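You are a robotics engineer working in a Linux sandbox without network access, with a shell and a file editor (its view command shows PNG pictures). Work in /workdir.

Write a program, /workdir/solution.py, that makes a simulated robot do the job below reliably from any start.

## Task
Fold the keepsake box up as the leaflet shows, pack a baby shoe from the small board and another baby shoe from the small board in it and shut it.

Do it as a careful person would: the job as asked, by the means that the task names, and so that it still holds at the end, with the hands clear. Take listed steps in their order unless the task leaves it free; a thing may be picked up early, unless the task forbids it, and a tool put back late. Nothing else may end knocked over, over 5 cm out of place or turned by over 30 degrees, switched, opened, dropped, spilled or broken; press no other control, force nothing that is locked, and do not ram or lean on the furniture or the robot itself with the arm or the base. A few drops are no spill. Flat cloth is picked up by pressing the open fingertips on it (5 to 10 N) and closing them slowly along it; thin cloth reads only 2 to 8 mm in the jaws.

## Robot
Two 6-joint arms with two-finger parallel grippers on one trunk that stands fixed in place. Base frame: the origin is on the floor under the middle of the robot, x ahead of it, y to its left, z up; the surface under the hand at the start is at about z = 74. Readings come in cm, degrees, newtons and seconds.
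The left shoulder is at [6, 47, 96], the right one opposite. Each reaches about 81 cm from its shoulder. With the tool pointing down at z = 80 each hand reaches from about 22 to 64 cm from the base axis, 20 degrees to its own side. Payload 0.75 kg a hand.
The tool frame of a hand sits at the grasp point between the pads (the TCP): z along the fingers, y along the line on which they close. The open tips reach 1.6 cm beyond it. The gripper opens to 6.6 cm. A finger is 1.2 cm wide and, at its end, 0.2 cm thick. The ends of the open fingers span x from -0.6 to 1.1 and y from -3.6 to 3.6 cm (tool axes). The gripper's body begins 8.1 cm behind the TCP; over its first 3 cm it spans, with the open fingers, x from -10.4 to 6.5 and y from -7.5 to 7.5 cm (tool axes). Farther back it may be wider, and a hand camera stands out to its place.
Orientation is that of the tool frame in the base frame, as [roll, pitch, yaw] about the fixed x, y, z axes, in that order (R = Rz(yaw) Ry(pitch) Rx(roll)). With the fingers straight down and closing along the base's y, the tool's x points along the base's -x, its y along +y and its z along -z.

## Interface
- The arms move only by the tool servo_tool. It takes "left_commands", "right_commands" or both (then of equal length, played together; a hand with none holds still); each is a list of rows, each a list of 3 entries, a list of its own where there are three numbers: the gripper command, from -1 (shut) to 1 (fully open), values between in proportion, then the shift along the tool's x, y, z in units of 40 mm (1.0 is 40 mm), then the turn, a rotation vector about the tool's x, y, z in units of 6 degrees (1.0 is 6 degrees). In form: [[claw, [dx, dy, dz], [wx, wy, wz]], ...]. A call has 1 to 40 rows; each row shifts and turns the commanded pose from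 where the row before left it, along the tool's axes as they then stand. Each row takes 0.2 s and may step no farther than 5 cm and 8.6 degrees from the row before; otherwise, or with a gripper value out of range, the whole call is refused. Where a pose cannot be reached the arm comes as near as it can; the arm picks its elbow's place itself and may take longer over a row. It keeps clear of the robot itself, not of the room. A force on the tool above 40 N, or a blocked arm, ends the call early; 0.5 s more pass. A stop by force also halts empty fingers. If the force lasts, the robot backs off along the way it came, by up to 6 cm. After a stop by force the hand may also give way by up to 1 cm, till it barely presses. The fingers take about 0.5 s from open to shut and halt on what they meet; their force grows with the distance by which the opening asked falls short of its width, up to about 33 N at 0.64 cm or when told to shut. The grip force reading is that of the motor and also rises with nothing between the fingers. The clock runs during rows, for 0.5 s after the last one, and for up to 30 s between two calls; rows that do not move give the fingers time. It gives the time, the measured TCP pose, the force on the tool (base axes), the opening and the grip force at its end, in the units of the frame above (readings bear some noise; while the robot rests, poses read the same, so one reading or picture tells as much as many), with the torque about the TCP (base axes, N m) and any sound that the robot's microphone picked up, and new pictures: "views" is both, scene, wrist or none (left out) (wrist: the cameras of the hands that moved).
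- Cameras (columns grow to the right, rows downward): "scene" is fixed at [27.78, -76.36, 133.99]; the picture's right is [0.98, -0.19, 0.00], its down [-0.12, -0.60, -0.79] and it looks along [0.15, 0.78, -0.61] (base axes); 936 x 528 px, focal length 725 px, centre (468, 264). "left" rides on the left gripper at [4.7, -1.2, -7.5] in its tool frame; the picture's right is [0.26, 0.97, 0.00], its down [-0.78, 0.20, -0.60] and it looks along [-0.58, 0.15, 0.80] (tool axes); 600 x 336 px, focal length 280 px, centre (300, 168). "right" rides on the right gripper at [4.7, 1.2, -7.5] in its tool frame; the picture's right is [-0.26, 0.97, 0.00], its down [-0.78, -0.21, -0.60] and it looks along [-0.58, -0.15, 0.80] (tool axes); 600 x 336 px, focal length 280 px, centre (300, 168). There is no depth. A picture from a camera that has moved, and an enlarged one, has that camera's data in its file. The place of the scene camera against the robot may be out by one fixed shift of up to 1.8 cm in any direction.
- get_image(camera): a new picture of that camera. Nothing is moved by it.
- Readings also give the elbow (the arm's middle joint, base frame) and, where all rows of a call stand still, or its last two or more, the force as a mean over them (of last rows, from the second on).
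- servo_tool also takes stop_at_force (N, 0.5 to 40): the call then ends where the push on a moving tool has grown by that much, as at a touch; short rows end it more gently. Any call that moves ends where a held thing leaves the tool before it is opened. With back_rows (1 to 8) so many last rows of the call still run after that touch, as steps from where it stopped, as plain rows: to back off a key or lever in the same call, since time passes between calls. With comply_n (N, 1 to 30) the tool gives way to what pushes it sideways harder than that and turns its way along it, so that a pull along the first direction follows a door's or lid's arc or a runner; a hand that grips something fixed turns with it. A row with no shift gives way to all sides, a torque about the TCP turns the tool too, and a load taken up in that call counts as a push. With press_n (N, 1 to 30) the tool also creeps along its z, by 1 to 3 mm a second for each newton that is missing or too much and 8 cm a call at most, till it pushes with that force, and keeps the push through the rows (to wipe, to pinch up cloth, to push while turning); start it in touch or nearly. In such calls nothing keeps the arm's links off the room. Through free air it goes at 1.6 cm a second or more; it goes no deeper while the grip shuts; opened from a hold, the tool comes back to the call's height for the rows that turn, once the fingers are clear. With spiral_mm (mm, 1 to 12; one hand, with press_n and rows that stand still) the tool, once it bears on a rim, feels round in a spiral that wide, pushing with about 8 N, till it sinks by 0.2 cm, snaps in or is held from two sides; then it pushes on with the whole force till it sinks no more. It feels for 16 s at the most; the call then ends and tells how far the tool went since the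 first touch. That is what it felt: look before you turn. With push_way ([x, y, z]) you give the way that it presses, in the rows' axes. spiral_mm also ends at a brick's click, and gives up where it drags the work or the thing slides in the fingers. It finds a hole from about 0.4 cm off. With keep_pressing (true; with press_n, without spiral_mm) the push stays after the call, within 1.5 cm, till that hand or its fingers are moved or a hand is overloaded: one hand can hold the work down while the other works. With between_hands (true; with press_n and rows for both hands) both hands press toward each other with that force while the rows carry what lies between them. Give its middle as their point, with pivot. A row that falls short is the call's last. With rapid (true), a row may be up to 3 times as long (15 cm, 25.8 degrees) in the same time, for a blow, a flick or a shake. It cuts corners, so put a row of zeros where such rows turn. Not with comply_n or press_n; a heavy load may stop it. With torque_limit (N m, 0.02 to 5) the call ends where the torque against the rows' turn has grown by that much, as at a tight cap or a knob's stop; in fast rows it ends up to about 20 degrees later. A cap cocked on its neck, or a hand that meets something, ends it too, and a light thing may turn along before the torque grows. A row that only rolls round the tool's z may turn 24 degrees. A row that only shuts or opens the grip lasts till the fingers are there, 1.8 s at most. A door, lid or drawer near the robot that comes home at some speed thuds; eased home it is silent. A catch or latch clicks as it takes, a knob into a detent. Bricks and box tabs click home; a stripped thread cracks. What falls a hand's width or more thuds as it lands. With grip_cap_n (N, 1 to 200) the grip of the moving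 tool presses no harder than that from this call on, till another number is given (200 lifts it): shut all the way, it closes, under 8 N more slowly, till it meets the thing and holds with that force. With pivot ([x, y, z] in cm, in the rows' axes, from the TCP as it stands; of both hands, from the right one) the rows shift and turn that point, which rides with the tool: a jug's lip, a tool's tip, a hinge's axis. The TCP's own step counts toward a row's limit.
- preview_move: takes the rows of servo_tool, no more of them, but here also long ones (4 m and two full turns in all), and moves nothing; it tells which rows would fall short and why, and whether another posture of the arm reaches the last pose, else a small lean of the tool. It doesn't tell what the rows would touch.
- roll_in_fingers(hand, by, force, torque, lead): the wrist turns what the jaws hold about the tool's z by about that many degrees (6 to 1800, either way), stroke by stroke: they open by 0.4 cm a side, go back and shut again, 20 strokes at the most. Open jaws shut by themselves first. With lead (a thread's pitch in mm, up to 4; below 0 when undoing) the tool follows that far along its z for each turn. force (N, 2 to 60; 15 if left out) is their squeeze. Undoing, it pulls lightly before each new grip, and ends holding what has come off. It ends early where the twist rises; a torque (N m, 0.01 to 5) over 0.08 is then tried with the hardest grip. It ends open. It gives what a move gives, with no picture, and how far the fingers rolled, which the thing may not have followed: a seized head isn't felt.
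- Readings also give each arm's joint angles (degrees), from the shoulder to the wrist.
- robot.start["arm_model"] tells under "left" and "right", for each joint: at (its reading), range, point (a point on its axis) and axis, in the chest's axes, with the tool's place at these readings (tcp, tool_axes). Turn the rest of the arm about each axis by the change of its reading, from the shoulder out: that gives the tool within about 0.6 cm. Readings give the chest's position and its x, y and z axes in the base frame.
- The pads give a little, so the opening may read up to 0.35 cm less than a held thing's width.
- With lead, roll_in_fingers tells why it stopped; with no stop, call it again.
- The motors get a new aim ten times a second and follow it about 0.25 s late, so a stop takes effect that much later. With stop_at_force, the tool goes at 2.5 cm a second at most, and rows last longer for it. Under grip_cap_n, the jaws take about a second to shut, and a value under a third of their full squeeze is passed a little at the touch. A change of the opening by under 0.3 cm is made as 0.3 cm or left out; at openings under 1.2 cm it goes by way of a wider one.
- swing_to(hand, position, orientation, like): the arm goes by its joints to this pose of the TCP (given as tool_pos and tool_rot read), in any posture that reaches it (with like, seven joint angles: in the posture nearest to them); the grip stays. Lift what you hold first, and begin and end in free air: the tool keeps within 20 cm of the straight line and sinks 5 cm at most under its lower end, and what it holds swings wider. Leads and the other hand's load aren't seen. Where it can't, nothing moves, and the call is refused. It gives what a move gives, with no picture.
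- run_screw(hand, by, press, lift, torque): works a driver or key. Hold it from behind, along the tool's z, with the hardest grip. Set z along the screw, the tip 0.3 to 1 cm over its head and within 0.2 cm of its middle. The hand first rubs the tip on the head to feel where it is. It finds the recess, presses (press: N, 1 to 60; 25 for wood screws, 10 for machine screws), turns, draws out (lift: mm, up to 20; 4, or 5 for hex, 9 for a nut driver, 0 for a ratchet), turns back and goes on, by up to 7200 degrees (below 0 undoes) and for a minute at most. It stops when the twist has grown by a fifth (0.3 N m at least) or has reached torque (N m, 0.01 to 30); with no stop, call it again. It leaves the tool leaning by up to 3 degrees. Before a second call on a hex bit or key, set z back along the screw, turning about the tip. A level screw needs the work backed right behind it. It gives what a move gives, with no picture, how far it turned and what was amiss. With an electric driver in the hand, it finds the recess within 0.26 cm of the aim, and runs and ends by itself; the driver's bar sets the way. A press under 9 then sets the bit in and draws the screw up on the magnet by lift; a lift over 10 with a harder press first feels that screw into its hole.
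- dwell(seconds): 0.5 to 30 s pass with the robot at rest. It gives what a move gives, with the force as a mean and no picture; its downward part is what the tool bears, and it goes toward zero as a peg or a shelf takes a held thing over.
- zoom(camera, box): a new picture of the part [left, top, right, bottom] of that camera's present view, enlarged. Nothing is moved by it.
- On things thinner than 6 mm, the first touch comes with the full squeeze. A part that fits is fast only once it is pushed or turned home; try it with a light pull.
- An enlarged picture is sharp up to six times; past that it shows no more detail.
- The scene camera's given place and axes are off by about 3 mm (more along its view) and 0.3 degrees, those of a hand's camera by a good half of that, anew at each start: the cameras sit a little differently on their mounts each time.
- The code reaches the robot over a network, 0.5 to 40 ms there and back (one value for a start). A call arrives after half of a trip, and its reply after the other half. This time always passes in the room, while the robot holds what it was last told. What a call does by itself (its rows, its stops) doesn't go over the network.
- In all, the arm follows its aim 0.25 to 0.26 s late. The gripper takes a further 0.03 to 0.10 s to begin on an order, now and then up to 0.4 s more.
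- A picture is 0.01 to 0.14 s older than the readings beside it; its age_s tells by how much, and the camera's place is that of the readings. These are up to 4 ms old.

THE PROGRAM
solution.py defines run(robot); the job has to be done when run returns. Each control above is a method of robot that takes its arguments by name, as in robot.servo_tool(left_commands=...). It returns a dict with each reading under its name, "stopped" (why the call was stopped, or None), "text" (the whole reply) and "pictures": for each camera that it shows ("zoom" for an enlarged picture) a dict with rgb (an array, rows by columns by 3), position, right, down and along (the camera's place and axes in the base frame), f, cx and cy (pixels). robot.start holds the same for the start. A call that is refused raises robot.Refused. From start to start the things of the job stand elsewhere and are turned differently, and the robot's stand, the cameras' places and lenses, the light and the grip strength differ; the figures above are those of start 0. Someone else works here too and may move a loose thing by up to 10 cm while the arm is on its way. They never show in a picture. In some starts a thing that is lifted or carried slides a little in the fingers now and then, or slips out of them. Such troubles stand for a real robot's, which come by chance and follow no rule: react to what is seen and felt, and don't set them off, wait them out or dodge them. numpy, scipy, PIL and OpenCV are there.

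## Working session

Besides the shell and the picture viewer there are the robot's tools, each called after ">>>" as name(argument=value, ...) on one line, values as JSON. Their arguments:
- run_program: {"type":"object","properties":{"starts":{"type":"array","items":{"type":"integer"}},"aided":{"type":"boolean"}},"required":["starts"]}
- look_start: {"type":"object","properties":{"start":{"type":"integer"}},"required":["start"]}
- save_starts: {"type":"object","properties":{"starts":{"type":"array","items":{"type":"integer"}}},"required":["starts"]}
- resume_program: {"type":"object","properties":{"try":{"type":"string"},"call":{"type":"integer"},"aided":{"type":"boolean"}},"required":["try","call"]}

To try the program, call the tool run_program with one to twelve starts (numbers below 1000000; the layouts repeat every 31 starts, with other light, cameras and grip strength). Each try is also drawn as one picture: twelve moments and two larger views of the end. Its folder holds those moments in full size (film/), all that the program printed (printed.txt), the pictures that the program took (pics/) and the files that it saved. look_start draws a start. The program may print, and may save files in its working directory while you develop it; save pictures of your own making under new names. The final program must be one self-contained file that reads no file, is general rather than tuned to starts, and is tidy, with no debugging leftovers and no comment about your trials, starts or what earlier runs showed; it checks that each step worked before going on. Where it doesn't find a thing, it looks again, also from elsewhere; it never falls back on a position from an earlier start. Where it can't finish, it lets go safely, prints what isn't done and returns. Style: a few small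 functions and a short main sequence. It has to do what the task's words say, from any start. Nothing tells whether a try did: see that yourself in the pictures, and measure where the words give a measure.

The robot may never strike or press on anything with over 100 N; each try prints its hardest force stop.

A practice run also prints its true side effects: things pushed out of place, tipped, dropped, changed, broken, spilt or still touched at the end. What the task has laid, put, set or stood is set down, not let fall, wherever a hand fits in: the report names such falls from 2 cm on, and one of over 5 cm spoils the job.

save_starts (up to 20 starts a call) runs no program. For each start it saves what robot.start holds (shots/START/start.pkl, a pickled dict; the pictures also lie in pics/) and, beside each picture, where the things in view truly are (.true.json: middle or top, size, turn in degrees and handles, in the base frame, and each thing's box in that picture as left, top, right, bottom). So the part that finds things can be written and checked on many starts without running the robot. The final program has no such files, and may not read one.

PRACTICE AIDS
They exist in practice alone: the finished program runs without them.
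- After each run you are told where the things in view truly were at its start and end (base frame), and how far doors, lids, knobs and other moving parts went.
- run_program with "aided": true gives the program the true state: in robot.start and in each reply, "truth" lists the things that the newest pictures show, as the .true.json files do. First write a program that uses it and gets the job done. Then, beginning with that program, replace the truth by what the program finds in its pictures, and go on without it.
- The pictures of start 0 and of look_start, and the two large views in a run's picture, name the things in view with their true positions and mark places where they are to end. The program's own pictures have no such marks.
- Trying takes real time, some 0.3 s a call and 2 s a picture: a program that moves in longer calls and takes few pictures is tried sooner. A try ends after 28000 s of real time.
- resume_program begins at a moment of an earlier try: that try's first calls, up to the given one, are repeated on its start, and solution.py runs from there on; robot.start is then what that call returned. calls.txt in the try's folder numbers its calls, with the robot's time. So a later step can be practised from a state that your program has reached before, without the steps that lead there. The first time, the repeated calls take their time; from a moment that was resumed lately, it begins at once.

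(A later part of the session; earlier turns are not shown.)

```bash
cd /workdir; cat src/steps.py
```

```text
# ---------------------------------------------------------------- basic moves

def between(stages):
    """The moves that lead through a table of stages, whose last column counts them."""
    return [row[:-1] for a, b in zip(stages, stages[1:]) for row in np.linspace(a, b, b[-1] + 1)[1:]]


def hover(arm, G, width, height=8):
    """Queue a move to a place above the pose G."""
    return arm.swing(pose(height * UP) @ G, width)


def approach(rig, box, arm, target, width, height=8):
    """Hover over the pose that target() gives, and give that pose as it is after a last look."""
    hover(arm, target(), width, height).go()
    if all(each.free for each in rig.arms):
        confirm(rig, box)
    return target()


def withdraw(arm, height=8):
    """Queue a move off the work, straight up."""
    arm.shift(apply(arm.pose(), TIP) - apply(arm.goal(), TIP), load=0)
    arm.free, arm.lead = True, np.zeros(3)
    return arm.shift(height * UP, step=1.5)


def let_go(rig):
    """Drop the moves that are queued; the hands that are at work ease off and open."""
    for arm in rig.arms:
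        arm.reset()
    for arm in rig.arms:
        if not arm.free:
            with suppress(Failure):
                arm.shift(UP, width=max(arm.width, 3), rows=4).go()


def part_hands(rig):
    """Lift the hands, one at a time, away from the work, the trunk and each other."""
    let_go(rig)
    for arm in rig.arms:
        with suppress(Failure):
            rise = np.clip(TABLE + 21 - arm.pose()[2, 3], 0, 8)
            withdraw(arm, rise).shift([np.clip(32 - arm.pose()[0, 3], 0, 4), 4 * arm.sign, rise]).go()
        arm.reset()


def stand_back(rig, box, *names):
    """Take both hands off the work and look at it, if need be from several places."""
    for aside in (0, 5 * UP + 4 * X, 5 * UP - 4 * X, 0):
        try:
            for arm in rig.arms:
                park(arm if arm.free else withdraw(arm), box, aside)
            rig.go()
            return look(rig, box, *names)
        except Failure as trouble:
            note('TROUBLE in stand_back', trouble)
            part_hands(rig)
            search(box, hand_views(rig), [box.place + [x, y, 0] for x in (-10, 0, 10) for y in (-10, 0, 10)])
    raise Failure('the box was not found again')


def press(arm, G, force):
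    """Queue a gentle landing at the pose G that ends with the given push."""
    arm.free = False
    arm.to(pose(1.5 * UP) @ G, step=2).to(pose(.1 * UP) @ G, step=.5)
    return arm.stay(load=-force * UP, rows=3)


def touching(arm, p):
    """Pose of the shut fingertips at p, leaning toward the shoulder as far as the reach demands."""
    home = (arm.chain.points[1] - p) * [1, 1, 0]
    return tool(p, leaning(home, np.interp(np.linalg.norm(home), [46, 54, 64], [0, 20, 31]), home))


def hold(rig, box, arm, spot, lean=None, force=13):
    """Press the shut fingertips on a spot of the flat card; with a lean, they leave room for the other hand."""
    def target():
        B = box.frame()
        p, side = apply(B, [*spot, CARD]), arm.sign * B[:3, 1]
        return touching(arm, p) if lean is None else tool(p, leaning(side, lean, -side))
    press(arm, approach(rig, box, arm, target, 0), force).go()


def at_front(box, p, lean, offset=0):
    """Pose of the left hand that reaches the point p from the front of the box."""
    outward = box.frame()[:3, 1]
    return tool(p, leaning(outward, lean, -outward), offset)


def hold_wall(rig, box, lean, force):
    """Press the left hand's fingertips on top of the doubled front wall."""
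    G = approach(rig, box, rig.left, lambda: at_front(box, apply(box.frame(), [0, 7.4, 6]), lean), 0)
    press(rig.left, G, force).go()


def drag(rig, box, place):
    """Slide the flat box to a place under the fingertips of both hands."""
    halfway = placed(*(box.place + place) / 2)
    for arm, v in zip(rig.arms, (11, -19)):
        hold(rig, box, arm, (np.clip(36 - apply(halfway, v * Y)[0], -4, 4), v), force=15)
    spots = [apply(np.linalg.inv(box.frame()) @ arm.pose(), TIP) for arm in rig.arms]
    start, change = box.place, place - box.place
    count = int(max(np.linalg.norm(change[:2]) / 3, abs(change[2]) / 8)) + 1
    pulls = np.zeros((2, 3))
    for share in np.arange(1, count + 6) / count:
        box.place = start + min(share, 1) * change
        goals = apply(box.frame(), spots)
        for arm, p, pull in zip(rig.arms, goals, pulls):
            arm.to(touching(arm, p), load=pull - 15 * UP, rows=4)
        rig.go()
        misses = (goals - [apply(arm.pose(), TIP) for arm in rig.arms]) * [1, 1, 0]
        note('drag', *misses, *[np.array(a.reading('ft_force')) for a in rig.arms], *pulls, truth(rig.last).get('place'))
        if share >= 1 and np.abs(misses).max() < .3:
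            break
        pulls = np.clip(pulls + 3.5 * misses, -12, 12)


def carry(rig, box, place):
    """Take a side wall in the jaws of the hand that reaches it best, and slide the box to a place."""
    def strain(choice):
        arm, grip = choice
        ends = [placed(*end) @ grip for end in (box.place, place)]
        return max(q[1] + 100 * miss + 30 * max(0, 28 - G[0, 3]) for G in ends for q, miss in [arm.chain.solve(G)])

    ACT = ['near wall', 'far wall', 'near back ear', 'near front ear']
    walls = [crease(name)[0] for name in ('far wall', 'near wall') if box.angles[name] > 70]
    arm, grip = min(((arm, tool(wall + [0, arm.sign * 1.5, 3.4], leaning(arm.sign * Y, 24, -arm.sign * Y)))
                     for arm in rig.arms for wall in walls), key=strain)
    if strain((arm, grip)) > 52 and np.linalg.norm(place[:2] - box.place[:2]) > 8:
        return carry(rig, box, (box.place + place) / 2)
    note('carry', arm.side, grip[0, 3], strain((arm, grip)), box.place, place)
    G = approach(rig, box, arm, lambda: box.frame() @ grip, 3.5, 6)
    arm.to(G, step=1.5).go()
    arm.free = False
    arm.to(G, width=0, rows=6)
    box.place = place
    arm.to(box.frame() @ grip, step=2, turn=3).stay(rows=2).go()
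    arm.stay(width=3.5, rows=4).go()


def move_box(rig, box, place, slack=1):
    """Bring the box to the place (x, y, yaw) at which the next step is within reach."""
    for count in range(7):
        if np.all(np.abs(box.place - place) < np.array([.8, 1.2, 3.5]) * (slack + count / 6)):
            return
        (carry if box.angles['far wall'] > 70 else drag)(rig, box, np.array(place, float))
        stand_back(rig, box)
    raise Failure('the box does not slide into place')


def insist(rig, box, action, done, what, tries=6):
    """Repeat an action until the pictures show that it has worked."""
    for count in range(tries):
        try:
            action(count)
        except Failure as trouble:
            note('TROUBLE', trouble)
            let_go(rig)
        if done():
            return
    raise Failure(what)


# ---------------------------------------------------------------- folding

# Stages of raising a panel: its angle; tilt, roll and yaw of the hand; push toward the crease; how far
# the fingertip is in from the edge and along it; and the number of moves.
WALK_UNDER = [(0, 4, 0, 11, 8, 0, 0, 0), (.6, 4, 0, 11, 8, 0, 0, 1), (1.15, 4, 24, 11, 8, 0, 0, 5),
              (1.15, 10, 24, -9, 8, 0, 0, 2), (1.15, 10, 4, -9, 8, 0, 0, 4), (1.15, 10, 4, 11, 8, 0, 0, 2),
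              (1.15, 14, 24, 11, 8, 0, 0, 4), (2.6, 14, 24, 0, 8, 0, 0, 2)]
LIFT = [(21, 17, 18, 0, 6, 0, 0, 4), (35, 17, 18, 0, 5, 0, 0, 2)]
SWING_UP = LIFT + [(55, 15, 20, 0, 2, .4, 0, 2), (90, 3, 24, 0, 0, 1, 1.2, 3)]
FLAP_UP = LIFT + [(55, 19, 14, 0, 2, .4, 0, 2), (95, 22, 8, 0, 0, 1, 0, 3)]
CURL_UP = [(15, 22, 16, 0, 5, 0, 0, 3), (40, 38, 12, 0, 2, .5, 0, 4),
           (100, 25, 8, 0, 0, 1, -4, 7), (178, 25, 0, 0, 0, 1, -4.5, 8)]
NARROWING = {'flap': ([50, 110], [OPEN, 3]), 'inner': ([110, 165], [OPEN, 4])}     # angles, and the opening at each
FRONT = ('front', 'top', 'inner')
LOCKED = {'front': 90, 'top': 81, 'inner': 99, 'far wall': 90, 'near wall': 90,
          'far front ear': 90, 'near front ear': 90}


def springback(angle):
    """The angle at which a crease comes to rest after it was bent to the given one."""
    return max(0, .66 * angle - 10)


def curled(angle):
    """How a bend of the inner wall's edge is shared among the three creases of the front."""
    front = np.interp(angle, [0, 40, 100, 116, 150, 180], [0, 25, 85, 91, 91, 84])
    inner = np.interp(angle, [0, 40, 100, 116], [0, 7, 7, 12])
    return dict(front=front, top=angle - front - inner, inner=inner)


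class Fingertip:
    """The outer fingertip of an open hand at the edge of a panel; the hand rolls toward `lean`."""

    def __init__(self, box, name, lean, along):
        point, self.out, self.span = crease(name)
        self.box, self.name, self.lean = box, name, lean
        self.edge = point + self.span * self.out + along * lean - CARD / 2 * UP
        self.upright = frame(-UP, -lean)
        self.drop = 0       # how far the table is felt from where it is expected

    def shares(self, angle):
        return curled(angle) if self.name == 'inner' else {self.name: angle}

    def angle(self):
        return sum(self.box.angles[panel] for panel in self.shares(0))

    def opening(self):
        return np.interp(self.angle(), *NARROWING.get(self.name, ([0], [OPEN])))

    def corner(self, T):
        """The fingertip's lowest corner at the TCP pose T."""
        return apply(T, TIP + self.opening() * self.upright.T @ self.out / 2) - abs(T[2, 0]) / 2 * UP

    def at(self, angle, tilt, roll, yaw, inset, aside=0):
        """Turn the model's panel to the angle, and give the TCP pose that goes with it."""
        box, out, lean = self.box, self.out, self.lean
        box.angles.update(self.shares(angle))
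        p = apply(box.frame(self.name), self.edge - inset * out + aside * lean)
        R = rot(yaw * np.cross(lean, out)) @ rot(tilt * np.cross(UP, out)) @ rot(roll * np.cross(UP, lean))
        R = box.frame()[:3, :3] @ R @ self.upright
        return pose(p + (self.drop + max(0, angle - 90) / 400) * UP - self.corner(pose(0, R)), R)


def meet_edge(arm, tip, moves):
    """Bring the fingertip against a flat panel's edge, or under a raised one; gives the moves that remain."""
    start, out = tip.angle(), tip.box.frame()[:3, :3] @ tip.out
    if start >= 15:
        moves = [[*move[:4], 0, max(move[5], .8), move[6]] for move in moves if move[0] > max(5, start - 20)]
        G = tip.at(*moves[0][:4], -1.5, moves[0][6])
        hover(arm, G, tip.opening()).to(G, step=1.5).go()
        return moves
    G = tip.at(0, 4, 0, 11, -1)
    press(hover(arm, G, OPEN), G, 1.5).go(); log('down', arm, tip.box, [tip.name])
    tip.drop = tip.corner(arm.pose())[2] - TABLE
    arm.to(tip.at(0, 4, 0, 11, 0), load=-2 * out - 2 * UP, step=.3).stay(load=-8 * out - 2 * UP, rows=3)
    arm.stay(load=-8 * out - 8 * UP, rows=4).go(); log('push', arm, tip.box, list(tip.shares(0)))
    return moves


def leave_edge(arm, tip, peak, tilt, roll, aside):
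    """Go back with a bent panel until it has sprung to rest, and take the finger off it."""
    for angle in np.linspace(peak, springback(peak) - 10 - 30 * (tip.name == 'inner'), 7)[1:]:
        G = tip.at(angle, tilt, roll, 0, np.clip(angle / 60 - .7, 0, 1), aside)
        arm.to(G, load=0, width=tip.opening(), step=1.2)
    withdraw(arm).go()
    tip.box.angles.update({panel: springback(share) for panel, share in tip.shares(peak).items()})


def raise_panel(box, arm, name, lean, along, stages):
    """Walk one fingertip under the edge of a panel that lies on the table, and swing the panel up.

    The corners of the fingertip lift the cut edge in turn by friction, while the hand rolls to and fro,
    until the finger is under the card.
    """
    tip, single, before, gone = Fingertip(box, name, lean, along), name != 'inner', dict(box.angles), 0
    walk = [(angle * 5.5 / tip.span / (1 if single else 1.63), *rest) for angle, *rest in WALK_UNDER]
    for angle, tilt, roll, yaw, push, inset, aside in meet_edge(arm, tip, between(walk + stages)):
        G = tip.at(angle, tilt, roll, yaw, inset + gone * min(1, push / 4), aside)
        out, normal = np.array([tip.out, UP]) @ box.frame(name)[:3, :3].T
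        load = np.interp(angle, [0, 40, 135, 150], [0, 4, 4, 13 if single else 4]) * normal - push * out
        axes = [normal, out] if angle > 90 and single else [normal]
        arm.follow(G, axes, load=load, width=tip.opening(), step=.8, turn=3, rows=2).go()
        ahead = (push > 3) * (tip.corner(G) - tip.corner(arm.pose())) @ out * (not FAKE)
        gone += .6 * ahead
        if ahead > .65 or gone > 2.6:
            log(f'LOST {angle:.1f} {tilt:.0f} {roll:.0f} {yaw:.0f} ahead{ahead:.2f} g{gone:.2f}', arm, box, list(tip.shares(0)))
            box.angles.update(before)
            raise Failure(f'the finger slipped off the {name}')
        if single and np.isclose(angle, walk[-1][0]):      # the way gone so far is a slide of the box
            log(f'walked g{gone:.2f}', arm, box, [name])
            box.place[:2] -= (gone - .2) * (box.frame()[:3, :3] @ tip.out)[:2]
            gone = .2
    for _ in range(4 * single):     # a crease that is held sets further
        arm.follow(G, axes, rows=8).go()
    log(f'peak{angle:.0f} g{gone:.2f} lead{arm.lead@normal:.2f}', arm, box, list(tip.shares(0)))
    leave_edge(arm, tip, angle, tilt, roll, aside)


def fold_wall(rig, box, side):
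    """Raise a side wall, and bend it so far over that it springs back to upright."""
    left, right = rig.arms
    name = f'{side} wall'
    arm, other, place, spot = {'far': (right, left, [35, -9, 0], (0, 1.5)),
                               'near': (left, right, [40.5, -8.2, -12], (1, -2))}[side]

    def action(count):
        move_box(rig, box, place)
        hold(rig, box, other, spot, 30)
        confirm(rig, box)
        peak = 153 + 6 * (box.angles[name] > 60)
        raise_panel(box, arm, name, arm.sign * Y, 2, SWING_UP + [(peak, 6, 26, 0, 0, 1, 2, 7)])
        box.angles.update({ear: -18 for ear in EARS if ear.startswith(side)})

    def done():
        stand_back(rig, box, name)
        return box.angles[name] > 83

    insist(rig, box, action, done, f'the {name} is not up')


def turn_ear(box, arm, side, end, peak):
    """Take an ear in the jaws from above and turn it in about its crease."""
    s, e = (1 if side == 'far' else -1), (1 if end == 'front' else -1)
    name, wall = f'{side} {end} ear', f'{side} wall'
    start = max(0, box.angles[name])
    grip = tool([s * 11.3, e * 12.1, CARD / 2], frame(-s * X, s * e * Y))
    astride = box.frame(name, start) @ pose(-.9 * UP) @ grip
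    hover(arm, astride, OPEN, 6).to(astride, step=1.5).go(); log('around', arm, box, [name, wall])
    arm.free = False
    arm.to(box.frame(name, start) @ grip, width=0, rows=8).stay(rows=2).go(); log('clamp', arm, box, [name, wall])
    box.angles[wall] = 90 if wall in box.locked else 92.5
    for angle in np.linspace(start, peak, 20)[1:]:
        arm.to(box.frame(name, angle) @ grip, turn=8)
    arm.go()
    arm.rig.wait(7); log(f'peak{peak:.0f}', arm, box, [name, wall])
    for angle in np.linspace(peak, springback(peak), 10)[1:]:
        arm.to(box.frame(name, angle) @ grip, turn=8)
    arm.stay(width=4, rows=3).go(); log('open', arm, box, [name, wall])
    box.angles.update({name: springback(peak), wall: 90})
    withdraw(arm, 6).go()


def fold_ear(rig, box, side, end):
    """Turn an ear in while the other hand holds the box down."""
    left, right = rig.arms
    name = f'{side} {end} ear'
    arm, other, spot = {'near back ear': (right, left, (0, 12)), 'near front ear': (left, right, (0, -12)),
                        'far front ear': (right, left, (-2.4, 18.5)), 'far back ear': (right, left, (-1.5, 12))}[name]

    def action(count):
        move_box(rig, box, [38, -4.5, 0] if side == 'near' else [34.2, -16.6, 0])
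        if 'front' in box.locked:
            hold_wall(rig, box, 40, 12)
        else:
            hold(rig, box, other, spot, 20 if side == 'near' else 28)
        confirm(rig, box)
        turn_ear(box, arm, side, end, 154)

    def done():
        stand_back(rig, box, name)
        return box.angles[name] > 76

    insist(rig, box, action, done, f'the {name} is not folded in')


def roll_over(arm, box):
    """Turn the top of the front wall in over the ears, with one finger inside the box and one outside."""
    B = box.frame()
    outward = B[:3, 1]

    def jaws(front, top, inner, spot, backed, clear=0):
        box.angles.update(front=front, top=top, inner=inner)
        inside = apply(box.frame('inner'), [-4, spot, -clear])
        height = min(4, inside[2] - TABLE - np.interp(inner, [10, 60], [1, 0]))
        behind = apply(box.frame('front'), [-4, 8 + height, -.15])
        outside = backed * behind + (1 - backed) * (inside + 5.4 * outward - 3.6 * UP)
        across = unit(outside - inside)
        roll = np.interp(front + top + inner, [150, 230], [0, 10])
        R = rot(-roll * across) @ frame(np.cross(across, B[:3, 0]), -B[:3, 0])
        return dict(G=tool((outside + inside) / 2, R), width=np.linalg.norm(outside - inside))

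    found = [box.angles[name] for name in FRONT]
    first = jaws(*found, 18.6, 0, 1.5)
    hover(arm, first['G'], first['width'], 5).to(**first, step=1.5).go(); log('over', arm, box, ALL)
    # Angles of the three creases, spot on the inner wall, share of the outer finger, push inward and down, moves.
    stages = [(*found, 18.6, 0, 0, 0, 0), (70, 60, 5, 18.6, 0, 2, 1, 2), (80, 75, 8, 18.6, 0, 3, 2, 2),
              (82, 85, 10, 18.6, 1, 3, 4, 2), (90, 88, 10, 18.6, 1, 4, 5, 2), (90, 95, 40, 18.8, 1, 2, 5, 3),
              (90, 97, 60, 19.2, 1, 0, 6, 3)]
    for *where, inward, down in between(stages):
        arm.follow(**jaws(*where), load=-inward * outward - down * UP, step=.7, turn=3).go()
        log(f'roll{np.array(where)} lead{arm.lead}', arm, box, ALL)


def pinch_home(rig, box):
    """Pinch the doubled front wall, and slide it down in a light grip until its tabs click into the floor."""
    arm, B = rig.left, box.frame(); ACT = ['front', 'top', 'inner', 'near front ear']
    G = tool(apply(B, [-4, 7.8, 1.1]), arm.goal()[:3, :3])
    for twist in (0, 0, 4, -4, 0):
        arm.to(G @ pose(0, rot(twist * UP)), width=0, load=6 * B[:3, 1] + 3 * UP, rows=6).go(); log('pinch', arm, box, ALL)
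        if arm.reading('grip_width') < 1.15 and not twist:
            break
    with suppress(Failure):
        arm.stay(load=0, rows=3).go(grip_cap_n=7); log('light', arm, box, ALL)
        for down in (6, 10, 14, 18):
            if rig.clicks > 1 or apply(arm.pose(), TIP)[2] < TABLE + .5:
                break
            arm.stay(load=-down * UP, rows=4).go(); log('down', arm, box, ALL)
    arm.stay(width=4, load=0, rows=3).go(grip_cap_n=200); log('open', arm, box, ALL)
    box.angles.update(LOCKED if rig.clicks or FAKE else dict(front=60, top=70, inner=30))
    withdraw(arm, 7).go()


def fold_front(rig, box):
    """Raise the front wall, roll it over the ears and lock it."""
    left, right = rig.arms

    def steady(spot, lean):
        hold(rig, box, right, spot, lean); log('hold', right, box, ALL)
        confirm(rig, box); log('hold', right, box, ALL)

    def curl(count):
        move_box(rig, box, [35, -8.5, 0])
        steady((2.4, -1.8), 20)
        raise_panel(box, left, 'inner', X, 1, CURL_UP); log('hold', right, box, ALL)

    def is_curled():
        stand_back(rig, box, 'front', 'top')
        return box.angles['front'] > 30 or FAKE

    def latch(count):
        steady((2.4, -.5), 26)
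        roll_over(left, box)
        pinch_home(rig, box); log('hold', right, box, ALL)

    def is_latched():
        stand_back(rig, box, *FRONT)
        return box.angles['front'] > 79

    def seat(count):
        hold_wall(rig, box, 30, 12 + 3 * count); log('seat', left, box, ALL)

    def has_clicked():
        stand_back(rig, box)
        return rig.clicks or FAKE

    rig.clicks = 0
    insist(rig, box, curl, is_curled, 'the front wall is not up')
    insist(rig, box, latch, is_latched, 'the front wall is not rolled over')
    box.angles.update(LOCKED)
    box.locked.update(LOCKED)
    if rig.clicks < 2:
        insist(rig, box, seat, has_clicked, 'the tabs of the front wall have not clicked')


def fold_lid_edge(rig, box, name):
    """Raise a wing or the flap of the lid."""
    left, right = rig.arms
    wing = SWING_UP + [(160, 6, 26, 0, 0, 1, 1.5, 7)]
    place, lean, stages, least = {'far wing': ([33, 7, 0], -Y, wing, 86),
                                  'near wing': ([32.5, 5.4, 21], -Y, wing, 86),
                                  'flap': ([32, 6.5, 8], X, FLAP_UP, 42)}[name]

    def action(count):
        move_box(rig, box, place)
        hold(rig, box, left, (0, -18), 33, force=16)
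        confirm(rig, box)
        raise_panel(box, right, name, lean, -.5, stages)

    def done():
        stand_back(rig, box, name)
        return box.angles[name] > least

    insist(rig, box, action, done, f'the {name} is not up')
    if name != 'flap':
        box.angles[name] = min(box.angles[name], 97)
        box.locked.add(name)


def fold_box(rig, box):
    """Fold the sides, the ears, the front and the edges of the lid, in the leaflet's order."""
    stand_back(rig, box)
    for side in ('far', 'near'):
        fold_wall(rig, box, side)
    note('STAGE sides')
    for side, end in (('near', 'back'), ('near', 'front'), ('far', 'front'), ('far', 'back')):
        fold_ear(rig, box, side, end)
    note('STAGE ears')
    fold_front(rig, box)
    note('STAGE front')
    for name in ('far wing', 'near wing', 'flap'):
        fold_lid_edge(rig, box, name)
    note('STAGE edges')
    stand_back(rig, box, 'far back ear', 'near back ear')
    for side in ('far', 'near'):
        if box.angles[f'{side} back ear'] < 88.5:      # an ear that stands out would jam the back wall
            fold_ear(rig, box, side, 'back')
```

```bash
cd /workdir; cat src/vision.py src/look.py
```

```text
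# ---------------------------------------------------------------- seeing

CARD_COLOUR = np.array([.476, 1, 1.024])     # red, green and blue of the card in neutral light


class View:
    """One picture, sorted by colour, with the pose of its camera."""

    def __init__(self, picture, arm=None):
        self.focal, self.centre = picture['f'], np.array([picture['cx'], picture['cy']]) - .5
        axes = np.column_stack([picture['right'], picture['down'], picture['along']])
        self.camera = self.told = pose(picture['position'], Rotation.from_matrix(axes).as_matrix())
        self.rgb = cv2.GaussianBlur(picture['rgb'].astype(np.float32), (0, 0), .7)
        self.sort(arm.gains if arm else 1)
        if arm:
            self.arm, self.joints = arm, arm.joints()
            self.camera = self.corrected(arm.offsets, arm.mount)

    def sort(self, gains):
        """Tell the card, the table and the shoes apart."""
        red, green, blue = cv2.split(self.rgb * np.float32(gains))
        total = red + green + blue + 30
        self.green, yellow = (green - red) / total, (green - blue) / total
        self.card = self.green > .09
        self.wood = (yellow - self.green > .065) & (yellow > .04) | (total > 690) & (self.green < .02)
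        self.pink = (self.green + .6 * yellow < -.035) & (self.green > -.16) & (yellow < .045) & (total > 150)
        votes = self.card - self.wood.astype(np.float32)
        self.votes = cv2.resize(votes, None, fx=.5, fy=.5, interpolation=cv2.INTER_AREA)

    def corrected(self, offsets, mount):
        """The pose of a hand camera, given the errors of the arm's joints and of the camera's mount."""
        forward = self.arm.chain.forward
        return forward(self.joints + offsets) @ np.linalg.inv(forward(self.joints)) @ self.told @ nudge(mount)

    def pixels(self, points, camera=None):
        camera = self.camera if camera is None else camera
        local = (points - camera[:3, 3]) @ camera[:3, :3]
        return self.focal * local[..., :2] / np.maximum(local[..., 2:], 1) + self.centre

    def on_level(self, pixels, z):
        """Where the rays through some pixels meet the height z."""
        rays = np.insert((pixels - self.centre) / self.focal, 2, 1, axis=-1) @ self.camera[:3, :3].T
        return self.camera[:3, 3] + rays * (z - self.camera[2, 3]) / np.minimum(rays[..., 2:], -.05)

    def facing(self, F):
        """Lifts points of the flat blank to the face of a panel that is turned to the camera."""
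        return CARD * UP * (F[:3, 2] @ (self.camera[:3, 3] - F[:3, 3]) > 0)

    def silhouette(self, frames):
        """The box as it would cover the picture, at half size."""
        mask = np.zeros(self.votes.shape, np.uint8)
        for name, F in frames.items():
            corners = self.pixels(apply(F, OUTLINES[name] + self.facing(F)))
            cv2.fillPoly(mask, [np.round(4 * corners - 2).astype(np.int32)], 1, shift=3)
        return mask

    def across(self, F, points, outward):
        """Pixels of points on a panel's outline, and the way across the outline at each."""
        at = self.pixels(apply(F, points))
        run = self.pixels(apply(F, points + .1 * np.cross(UP, outward))) - at
        normal = run[:, ::-1] * [1, -1] / (np.linalg.norm(run, axis=1, keepdims=True) + 1e-9)
        out = self.pixels(apply(F, points + .1 * outward)) - at
        return at, normal * np.sign(np.sum(normal * out, 1, keepdims=True))

    def cut_edge(self, name, F):
        """How plainly the brown cut edge of a panel shows against the card behind it."""
        points, outward = RIMS[name]
        at, normal = self.across(F, points + CARD / 2 * UP, outward)
        before, on, after = sample(self.green, at + np.array([-3.5, 0, 3.5])[:, None, None] * normal)
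        beside = np.minimum(before, after)
        seen = np.sum(outward @ F[:3, :3].T * (self.camera[:3, 3] - apply(F, points)), 1) > 0
        return np.sum(np.clip(beside - on, 0, .1) * (seen & (beside > .09) & (outward @ crease(name)[1] > -.5)))

    def edges(self, frames, reach):
        """Points on the outline of the box that find an edge between card and table within `reach` pixels.

        Gives each one's panel, its place in the blank, the pixel of the edge and the edge's normal.
        """
        mask, steps = self.silhouette(frames), np.arange(-reach - 4, reach + 4.1, .5)
        for name, F in frames.items():
            points, outward = RIMS[name]
            points = points + self.facing(F)
            at, normal = self.across(F, points, outward)
            lines = at[:, None] + steps[:, None] * normal[:, None]
            green, wood = sample(self.green, lines), sample(self.wood, lines)
            fall = np.where((green[:, 2:-14] > .09) & (wood[:, 16:] > .5), green[:, 7:-9] - green[:, 9:-7], 0)
            best = np.argmax(fall * np.exp(-.5 * (steps[8:-8] / reach) ** 2), 1)
            rows, near = np.arange(len(at)), best[:, None] + np.arange(5, 12)
            weights = np.maximum(green[rows[:, None], near - 1] - green[rows[:, None], near + 1], 1e-6)
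            found = at + normal * (np.sum(weights * steps[near], 1) / weights.sum(1))[:, None]
            covered = sample(mask, (at[:, None] + np.array([[3], [6]]) * normal[:, None]) / 2 - .25).sum(1)
            good = (fall[rows, best] > .015) & (covered < .3)
            yield name, points[good], found[good], normal[good]

    def misses(self, edges, frames, camera):
        """Distances in pixels between the edges that were found and the outline of the box."""
        points = np.vstack([apply(frames[name], points) for name, points, _, _ in edges])
        found, normal = (np.vstack([edge[i] for edge in edges]) for i in (2, 3))
        return np.sum((self.pixels(points, camera) - found) * normal, 1)


def sample(image, pixels):
    return map_coordinates(image, [pixels[..., 1], pixels[..., 0]], float, order=1)


def nudge(v):
    return pose(v[:3], rot(v[3:]))


def climb(score, start, steps, rounds):
    """Pattern search for the highest score, with steps that are halved from round to round."""
    best, top = np.array(start, float), score(start)
    for scale in .5 ** np.arange(rounds):
        moves, improved = np.vstack([np.diag(steps), -np.diag(steps)]) * scale, True
        while improved:
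            improved = False
            for move in moves:
                value = score(best + move)
                if value > top:
                    best, top, improved = best + move, value, True
    return best, top


def cover(box, views):
    """How much card, less how much table, the box covers in the pictures."""
    frames = box.frames()
    return sum(view.votes[view.silhouette(frames) > 0].sum() for view in views)


def search(box, views, starts):
    """Move the box to where it best covers the card in the pictures."""
    def score(place):
        box.place = place
        return cover(box, views)
    box.place = max((climb(score, start, [3, 3, 8], 5) for start in starts), key=lambda found: found[1])[0]


def sweep(box, views, name):
    """Turn one crease through its whole range to the angle that the pictures show."""
    expected = box.angles[name]

    def score(angle):
        box.angles[name] = angle
        edge = sum(view.cut_edge(name, box.frame(name)) for view in views)
        return cover(box, views) + 150 * edge - .4 * abs(angle - expected)
    score(max(np.arange(-40 if name in EARS else 0, 126, 2.), key=score))


def fit(box, views, names=(), slack=(.15, .25), sure=(3, 3, 6), reaches=(10, 6, 4, 3)):
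    """Fit the box's place and the named creases to the edges in the pictures, each camera with some slack.

    Gives the edges that were used in each picture.
    """
    start = np.r_[box.place, [box.angles[name] for name in names], np.zeros(6 * len(views))]
    spread = np.r_[sure, [8] * len(names), np.tile(np.repeat(slack, 3), len(views))]
    x, cameras = np.zeros(len(start)), [view.camera for view in views]

    def arrange(x):
        values = start + x * spread
        box.place = values[:3]
        box.angles.update(zip(names, values[3:]))
        for view, camera, error in zip(views, cameras, values[3 + len(names):].reshape(-1, 6)):
            view.camera = camera @ nudge(error)
        return box.frames()

    def misses(x):
        frames = arrange(x)
        return np.concatenate([view.misses(found, frames, view.camera) for view, found in zip(views, edges)])

    for reach in reaches:
        frames = arrange(x)
        edges = [list(view.edges(frames, reach)) for view in views]
        x = descend(misses, x, max(.6, reach / 4), 3)
    arrange(x)
    return edges


def descend(misses, x, noise, count):
    """Robust Gauss-Newton steps on the misses, for unknowns that are scaled to a spread of one."""
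    for _ in range(count):
        r = misses(x)
        J = np.column_stack([misses(x + step) - r for step in 1e-3 * np.eye(len(x))]) / 1e-3
        weighted = J.T / (4 * (noise ** 2 + r ** 2))
        x = x - np.linalg.solve(weighted @ J + np.eye(len(x)), weighted @ r + x)
    return x


def balance(arm, views):
    """Take the colour cast out of a hand's camera, by the card in its pictures."""
    card = np.vstack([view.rgb[view.card] for view in views])
    if len(card) > 20000:
        arm.gains = CARD_COLOUR / np.median(card / card[:, 1:2], 0)
    for view in views:
        view.sort(arm.gains)


def calibrate(box, views):
    """Find the errors of both arms' joints and camera mounts from pictures of the flat blank.

    Gives the misses, in pixels, that remain.
    """
    arms, edges = list(dict.fromkeys(view.arm for view in views)), []
    for view in views:
        seen = Box(box.place)
        search(seen, [view], [box.place])
        edges += fit(seen, [view], slack=(1.5, 4), sure=(.01, .01, .01), reaches=(24, 16, 10, 6, 4, 3))
    start = box.place.copy()

    def misses(x):
        box.place = start + 4 * x[:3]
        for arm, errors in zip(arms, x[3:].reshape(-1, 12)):
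            arm.offsets, arm.mount = 2.5 * errors[:6], .17 * errors[6:]
        frames = box.frames()
        return np.concatenate([view.misses(found, frames, view.corrected(view.arm.offsets, view.arm.mount))
                               for view, found in zip(views, edges)])

    x = np.zeros(3 + 12 * len(arms))
    for noise in (20, 5, 2, 1):
        x = descend(misses, x, noise, 2)
    return misses(x)


# ---------------------------------------------------------------- finding the box

# Poses from which the hands look at the flat blank to calibrate the arms: x, y of the left and of the right
# hand, height over the table, the side of the left camera in degrees from x, and the lean away from it.
SURVEY = [(36, 16, -26, 21, 90, 0), (44, 11, -20, 11, 60, -15), (28, 10, -19, 12, 150, -5),
          (35, 10, -19, 22, 195, 12), (39, 9, -19, 14, 245, -5)]


def hand_views(rig):
    """Pictures from the hands that are not at work."""
    rig.wait(.5)
    return [View(rig.picture(arm.side), arm) for arm in rig.arms if arm.free and not arm.load.any()]


def spot_box(view):
    """The flat blank as the scene camera sees it, or None."""
    rows, columns = np.nonzero(view.card)
    points = view.on_level(np.column_stack([columns, rows]), TABLE)
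    points = points[(np.abs(points[:, 0] - 40) < 25) & (np.abs(points[:, 1] + 5) < 45)]
    if len(points) < 1500:
        return None
    box, middle = Box([0, 0, 0]), np.median(points, 0)
    search(box, [view], [[*(middle + rot(yaw * UP) @ (5 * Y))[:2], yaw] for yaw in range(-60, 61, 30)])
    return box


def survey(rig):
    """Look at the flat blank from all round with both hands."""
    views = []
    for x, *across, height, azimuth, lean in SURVEY:
        for arm, y in zip(rig.arms, across):
            side = rot(arm.sign * azimuth * UP) @ X
            arm.swing(tool([x, y, TABLE + height], leaning(-side, lean, side)), OPEN)
        rig.go()
        views += hand_views(rig)
    return views


def find_box(rig):
    """Find the flat blank, and calibrate the arms on it."""
    view = View(rig.start['pictures']['scene'])
    for _ in range(4):
        box, views = spot_box(view), survey(rig)
        for arm in rig.arms:
            balance(arm, [view for view in views if view.arm is arm])
        box = box or spot_box(views[0]) or spot_box(views[1])
        if box:
            misses = calibrate(box, views)
            for arm in rig.arms:
                arm.reset()
            note('calibrated', len(misses), np.mean(np.abs(misses) < 2), box.place, *[arm.offsets for arm in rig.arms])
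            if len(misses) > 400 and np.mean(np.abs(misses) < 2) > .8:
                return box
        view = View(rig.picture('scene'))
    raise Failure('the flat box was not found')


def park(arm, box, aside=0):
    """Queue a move to the arm's own side, from where its camera overlooks the box."""
    x, y, _ = box.place
    y = np.clip(y + 24, 14, 30) if arm.side == 'left' else np.clip(y - 33, -40, -26)
    return arm.swing(tool([np.clip(x - 4, 29, 42), y, TABLE + 21] + aside * np.ones(3), frame(-UP, arm.sign * Y)), OPEN)


def look(rig, box, *names):
    """Measure where the box stands and how far its creases are folded; the named ones have just been worked on."""
    views = hand_views(rig)
    search(box, views, [box.place])
    for _ in range(2):
        for name in names:
            sweep(box, views, name)
        search(box, views, [box.place])
        raised = [name for name, angle in box.angles.items() if name not in box.locked
                  and (angle < 30 < box.angles[PANELS[name][0]] if name in EARS else angle > 3)]
        edges = fit(box, views, raised)
        if not names:
            break
    EDGES[:] = views, edges
    if sum(len(points) for found in edges for _, points, _, _ in found) < 60:
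        raise Failure('the box is not to be seen')


def confirm(rig, box):
    """Look at the box, which should be where it was last seen."""
    before = box.frame()
    look(rig, box)
    distance, angle = gap(before, box.frame())
    if distance > 2 or angle > 8:
        raise Failure('the box has been moved')
```

```bash
cd /workdir; cat src/shoes.py src/lid.py src/main.py; cat dev/b.sh
```

```text
# ---------------------------------------------------------------- the shoes

SLOTS = {-3.6, 2.}      # where the shoes lie across the box
SHOE_MIDDLE = TABLE + 2.3
SHOE_LENGTH = 11.1
LOOKOUTS = [(36, 26, -X), (47, 30, -X), (38, 34, Y), (34, 14, -X), (30, 40, -X), (44, 14, Y), (36, 26, -X)]


def nearest_shoe(view, outline):
    """Middle and long axis of the shoe at the camera's end of an outline, into which a second shoe may merge."""
    for _ in range(3):
        hull = cv2.moments(cv2.convexHull(outline[:, :2].astype(np.float32)))
        R = rot(np.degrees(np.arctan2(2 * hull['mu11'], hull['mu20'] - hull['mu02']) / 2) * UP)
        if R[:, 0] @ (outline.mean(0) - view.camera[:3, 3]) < 0:
            R = R @ rot(180 * UP)
        outline = outline[outline @ R[:, 0] < np.min(outline @ R[:, 0]) + SHOE_LENGTH]
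    low, high = np.min(outline @ R, 0), np.max(outline @ R, 0)
    middle = R @ (low + high) / 2
    beyond = middle - ((high - low)[0] / 2 + .5) * R[:, 0]
    whole = sample(np.ones(view.pink.shape), view.pixels(beyond[None]))[0]
    return middle if whole else (middle + beyond) / 2, R[:, 0]


def shoes_in(view, box, filled):
    """Middle and long axis of each shoe in a picture, apart from those in the filled slots."""
    x, y = np.meshgrid(np.arange(15, 70, .2), np.arange(-20, 55, .2), indexing='ij')
    points = np.stack([x, y, np.full(x.shape, SHOE_MIDDLE)], -1)
    u, v, _ = np.moveaxis(apply(np.linalg.inv(box.frame()), points), -1, 0)
    pink = (sample(view.pink, view.pixels(points)) > .5) & ((points - view.camera[:3, 3]) @ view.camera[:3, 2] > 2)
    for slot in filled:
        pink &= (np.abs(u) > 7.5) | (np.abs(v - slot) > 3.1)
    pink = cv2.morphologyEx(pink.astype(np.uint8), cv2.MORPH_CLOSE, np.ones((5, 5), np.uint8))
    outlines = cv2.findContours(pink, cv2.RETR_EXTERNAL, cv2.CHAIN_APPROX_NONE)[0]
    return [nearest_shoe(view, points[outline[:, 0, 1], outline[:, 0, 0]])
            for outline in outlines if cv2.contourArea(cv2.convexHull(outline)) * .2 ** 2 > 10]


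def shoe_grip(arm, middle, axis):
    """The pose that grips a shoe across its middle, leaning along it as far as the reach demands."""
    home = (arm.chain.points[1] - middle) * [1, 1, 0]
    side = axis * np.sign(axis @ (unit(home) - X))
    lean = np.interp(np.linalg.norm(home), [50, 62], [0, 25]) * (side @ unit(home))
    return tool(middle - .5 * UP, leaning(side, lean, side)), side


def overlook(rig, G, height):
    """What the left hand sees from above and a little behind the pose G."""
    rig.left.swing(G @ pose([3 + height / 3, 0, -height]), OPEN).go()
    rig.wait(.5)
    return View(rig.picture('left'), rig.left)


def find_shoe(rig, box, filled, shoes):
    """Look round for a shoe that is not packed, unless some are in sight, and follow it till the hand is over it."""
    arm = rig.left
    for x, y, side in LOOKOUTS:
        shoes = shoes or shoes_in(overlook(rig, tool([x, y, TABLE], frame(-UP, side)), 20), box, filled)
        for height in (14, 7, 7, 7, 7):
            if not shoes:
                break
            middle, axis = min(shoes, key=lambda shoe: np.linalg.norm(shoe[0] - apply(arm.pose(), TIP)))
            shoes = shoes_in(overlook(rig, shoe_grip(arm, middle, axis)[0], height), box, filled)
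            for shoe in shoes:
                if height < 10 and np.linalg.norm(shoe[0] - middle) < 1.5:
                    return shoe
    raise Failure('no shoe was found')


def take_shoe(arm, G):
    """Feel with the open fingers for what a shoe stands on and grip it just above that; gives the pose of the grip."""
    arm.to(pose(3.5 * UP) @ G).go()
    arm.free = False
    arm.to(G, step=1).to(pose(-1.4 * UP) @ G, width=5.5, step=.4).stay(load=-5 * UP, rows=3).go(); log('floor', arm, RIG[1], ['x'])
    G = pose((arm.pose()[2, 3] + .5 - G[2, 3]) * UP) @ G
    arm.to(G, load=0, rows=3).go(); log('around', arm, RIG[1], ['x'])
    arm.to(G, width=0, rows=7).go(); log('grip', arm, RIG[1], ['x']); note(apply(arm.pose(), TIP) - apply(G, TIP), arm.reading('grasp_force'))
    return G


def put_shoe(rig, box, middle, axis, slot):
    """Take a shoe across its middle and set it down in a slot of the box."""
    arm = rig.left
    G, side = shoe_grip(arm, middle, axis)
    G = take_shoe(arm, G)
    in_hand = np.linalg.inv(pose(middle, np.column_stack([-side, np.cross(side, UP), UP]))) @ G

    def held():
        return arm.reading('grip_width') > 1.2 and arm.reading('grasp_force') > 5

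    def carried(G, **how):
        if not (held() and arm.to(G, **how).go() and held()):
            raise Failure('the shoe is not in the jaws')
        log('carried', arm, box, ['x']); note(apply(arm.pose(), TIP) - apply(G, TIP), rig.robot.shoes)

    def target(height):
        return box.frame() @ pose([0, slot, SHOE_MIDDLE - TABLE + height]) @ in_hand

    try:
        carried(pose(7.5 * UP) @ G, step=1.5)
        carried(target(7.4))
        look(rig, box)
        carried(target(7.1))
        carried(target(1.1), step=1.2)
        carried(target(-.2), step=.4)
    except Failure:
        arm.reset()
        if held():
            arm.shift((G[2, 3] + 8 - arm.goal()[2, 3]) * UP).to(pose(8 * UP) @ G).to(G, step=1).go()
        raise
    finally:
        if held():
            arm.stay(width=max(arm.reading('grip_width'), 3) + 1.3, rows=2).stay(rows=3).go(); log('open', arm, box, ['x'])
        withdraw(arm, 7).go()


def lies_in(view, box, slot, others):
    """Whether a picture shows a shoe lying straight in a slot."""
    B = box.frame()
    return any(np.all(np.abs(apply(np.linalg.inv(B), middle)[:2] - [0, slot]) < [2, 1.6]) and abs(axis @ B[:3, 0]) > .9
               for middle, axis in shoes_in(view, box, others))


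def pack_shoes(rig, box):
    """Put shoes into the free slots of the box until a picture shows one in each."""
    filled, stray = set(), []

    def action(_):
        move_box(rig, box, [33, 5, 6], 3)
        put_shoe(rig, box, *find_shoe(rig, box, filled, stray), min(SLOTS - filled))

    def done():
        stand_back(rig, box)
        view = overlook(rig, box.frame() @ tool([0, -1.5, 2], frame(-UP, -X)), 14)
        filled.add(min(SLOTS - filled))
        filled.difference_update([slot for slot in filled if not lies_in(view, box, slot, filled - {slot})])
        stray[:] = shoes_in(view, box, filled); note('filled', filled)
        return filled == SLOTS

    insist(rig, box, action, done, 'a shoe is not in the box', 12)


# ---------------------------------------------------------------- the lid

def swung(box, angle):
    """Share a whole turn of the lid between its two creases."""
    back = min(max(.55 * angle, angle - 14), 90)
    box.angles.update(back=back, lid=angle - back)


def lift_lid(rig, box):
    """Lift the lid by its flap, so that it stays clear of the table."""
    arm, grip = rig.right, tool([0, -31, CARD / 2], frame(Y, -X)); ACT = ['flap', 'top', 'inner', 'front']
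    G = box.frame('flap') @ grip
    arm.swing(G @ pose(-6 * UP), 4).to(G, step=1.5).go()
    arm.free = False
    arm.to(G, width=0, rows=6).go(); log('clamp', arm, box, LID)
    for angles in (np.linspace(0, 75, 14)[1:], np.linspace(70, 35, 6)):
        for angle in angles:
            swung(box, angle)
            arm.to(box.frame('flap') @ grip)
        arm.stay(rows=5).go(); log('lift', arm, box, LID)
    arm.stay(width=5, rows=3).go()
    arm.free = True
    park(arm.shift(-6 * arm.goal()[:3, 2]), box).go()
    box.angles.update(back=22, lid=0)
    look(rig, box, 'back')
    if box.angles['back'] < 12:
        raise Failure('the lid was not lifted')


def push_lid_over(rig, box):
    """Push the lid up and over with the right hand, which ends with one finger on it and one against the back wall."""
    left, right = rig.arms
    B = box.frame(); ACT = ['lid', 'back', 'top', 'inner', 'front']

    def behind(p, lean, width):
        return dict(G=tool(p, B[:3, :3] @ leaning(-Y, lean, -X), width / 2 * Y), width=width)

    def on_lid(angle, clear=0):
        swung(box, angle)
        p = apply(box.frame('lid'), [0, np.interp(angle, [30, 65, 132], [-27.5, -27, -20.7]), -.1 - clear])
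        return behind(p, np.interp(angle, [30, 80, 132], [40, 30, 34]), np.interp(angle, [70, 115], [0, OPEN]))

    start = box.angles['back'] + box.angles['lid']
    start = min(start, 12 + start / 2)
    G = on_lid(start, 1)['G']
    hover(right, pose(-4 * B[:3, 1]) @ G, 0, 9).shift(-9 * UP).to(G).go(); log('behind', right, box, LID)
    right.free = False
    for angles in np.array_split(np.linspace(start, 132, 24)[1:], 8):
        for angle in angles:
            right.to(**on_lid(angle), step=1.5)
        right.go(); log(f'pushing{angle:.0f} lag{gap(right.pose(), right.goal())[0]:.2f}', right, box, LID)
        if gap(right.pose(), right.goal())[0] > 2:
            raise Failure('the back wall is jammed')
    right.stay(load=-2 * UP, rows=2).go(); log('push', right, box, LID)
    park(withdraw(left, 1.5).shift(7 * B[:3, 1] + 3 * UP), box).go(); log('left off', right, box, LID)
    p = apply(B, [0, -3.3, 8.75])
    right.to(**behind(p, 34, OPEN), step=.5).to(**behind(p, 44, 6.25), rows=4).go(); log('lowered', right, box, LID)
    box.angles['lid'] = 60
    look(rig, box, 'lid')


def tuck_flap(box, left, right, extra):
    """Bend the flap in with the left hand while the right one lowers the lid."""
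    start, G = box.angles['lid'], right.goal(); ACT = ['flap', 'lid', 'back', 'top', 'inner', 'front']

    def on_flap(lid, flap, at, clear=0):
        box.angles.update(back=90, lid=max(lid, start), flap=flap + extra)
        return at_front(box, apply(box.frame('flap'), [0, -28.97 - at, -clear]), 35, X / 2)

    left.swing(on_flap(0, 45, 2.7, 5), 0).to(on_flap(0, 45, 2.7, 2), step=1.5).go(); log('front', left, box, LID)
    # Angles of the lid and the flap, distance of the finger from their crease, push, moves.
    stages = [(59, 45, 2.7, 0, 0), (59, 85, 2.6, 2, 3), (62, 107, 2.7, 3, 3),
              (73, 107, 2.8, 3, 3), (79, 102, 1.8, 3, 2)]
    for lid, flap, at, push in between(stages):
        left.follow(on_flap(lid, flap, at), load=push * box.frame('flap')[:3, 2], step=.7, rows=3)
        before, after = 4.4 / np.tan(np.radians([start, box.angles['lid']]))
        right.to(pose((after - before) * UP) @ G, rows=3).go()
        log(f'tuck{lid:.0f},{flap:.0f} lead{left.lead}', left, box, LID)
    left.shift(3 * box.frame()[:3, 1] + UP, load=0, step=1).go()
    withdraw(left, 3)


def flap_is_in(rig, box):
    """Look down on the front wall, over which a flap that has missed the box would jut out."""
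    B = box.frame()
    rig.left.to(at_front(box, apply(B, [0, 10, 16]), 25), width=OPEN).go(); log('left off', rig.right, box, LID)
    rig.wait(.5)
    if FAKE==1: return True
    view = View(rig.picture('left'), rig.left)
    spots = view.pixels(apply(B, [[u, 9.3, 6] for u in np.linspace(-5, 5, 21)]))
    keep(f'flap{rig.robot.n:04d}', [view], got=(box.place, dict(box.angles)), truth=dict(rig.robot.known)); note('flap out', sample(view.card, spots).mean(), sample(view.wood, spots).mean())
    return sample(view.card, spots).sum() <= sample(view.wood, spots).sum()


def press_lid(rig, box):
    """Press the lid home with the left hand, and take the right one off it."""
    left, right = rig.arms; ACT = ['flap', 'lid', 'back', 'top', 'inner', 'front']
    G = at_front(box, apply(box.frame(), [0, 5.5, 5.95]), 35)
    left.swing(pose(4 * UP) @ G, 0)
    for _ in range(3):
        left.follow(G, [UP], load=-2 * UP, step=.5, rows=4).go(); log('press', left, box, LID)
    park(withdraw(right), box).go(); log('press', left, box, LID)
    box.angles.update(back=88, lid=92, flap=88)


def shut_lid(rig, box):
    """Bring the lid over the box, tuck its flap in and press it home."""
    left, right = rig.arms

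    def bring_over(count):
        stand_back(rig, box, *['back', 'lid'] * (count > 0))
        if box.angles['back'] < 12:
            move_box(rig, box, [35, -5, 0])
        hold_wall(rig, box, 45, 8)
        confirm(rig, box); log('hold', left, box, LID)
        if box.angles['back'] < 12:
            lift_lid(rig, box)
        push_lid_over(rig, box)

    def is_over():
        return not right.free and 45 < box.angles['lid'] < 72

    def tuck(count):
        if count:
            park(left, box)
            right.to(astride, step=.5).go(); log('raised', right, box, LID)
            box.angles['flap'] = 58
            look(rig, box, 'lid')
        if is_over():
            tuck_flap(box, left, right, 3 * count)

    def is_shut():
        stand_back(rig, box)
        rig.wait(5)
        look(rig, box, 'back', 'lid'); log('shut', None, box, LID)
        return box.angles['back'] + box.angles['lid'] > 172

    insist(rig, box, bring_over, is_over, 'the lid is not over the box')
    astride = right.goal()
    insist(rig, box, tuck, lambda: flap_is_in(rig, box), 'the flap is not tucked in')
    insist(rig, box, lambda count: press_lid(rig, box), is_shut, 'the lid does not stay shut')


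# ---------------------------------------------------------------- the job

def run(robot):
    rig, box = setup(robot)
    steps = {'fold the box': fold_box, 'pack the shoes': pack_shoes, 'shut the box': shut_lid}
    try:
        for name, step in list(steps.items()):
            step(rig, box); note('STAGE', name)
            del steps[name]
    except (Failure, robot.Refused) as trouble:
        part_hands(rig)
        print(f'Not done: {", ".join(steps)} ({trouble}).')
#!/bin/bash
cd /workdir; cat src/core.py src/model.py src/vision.py src/look.py src/devhead.py src/steps.py src/shoes.py src/lid.py src/devmain.py "$@" > solution.py; python3 -c "import solution"
```

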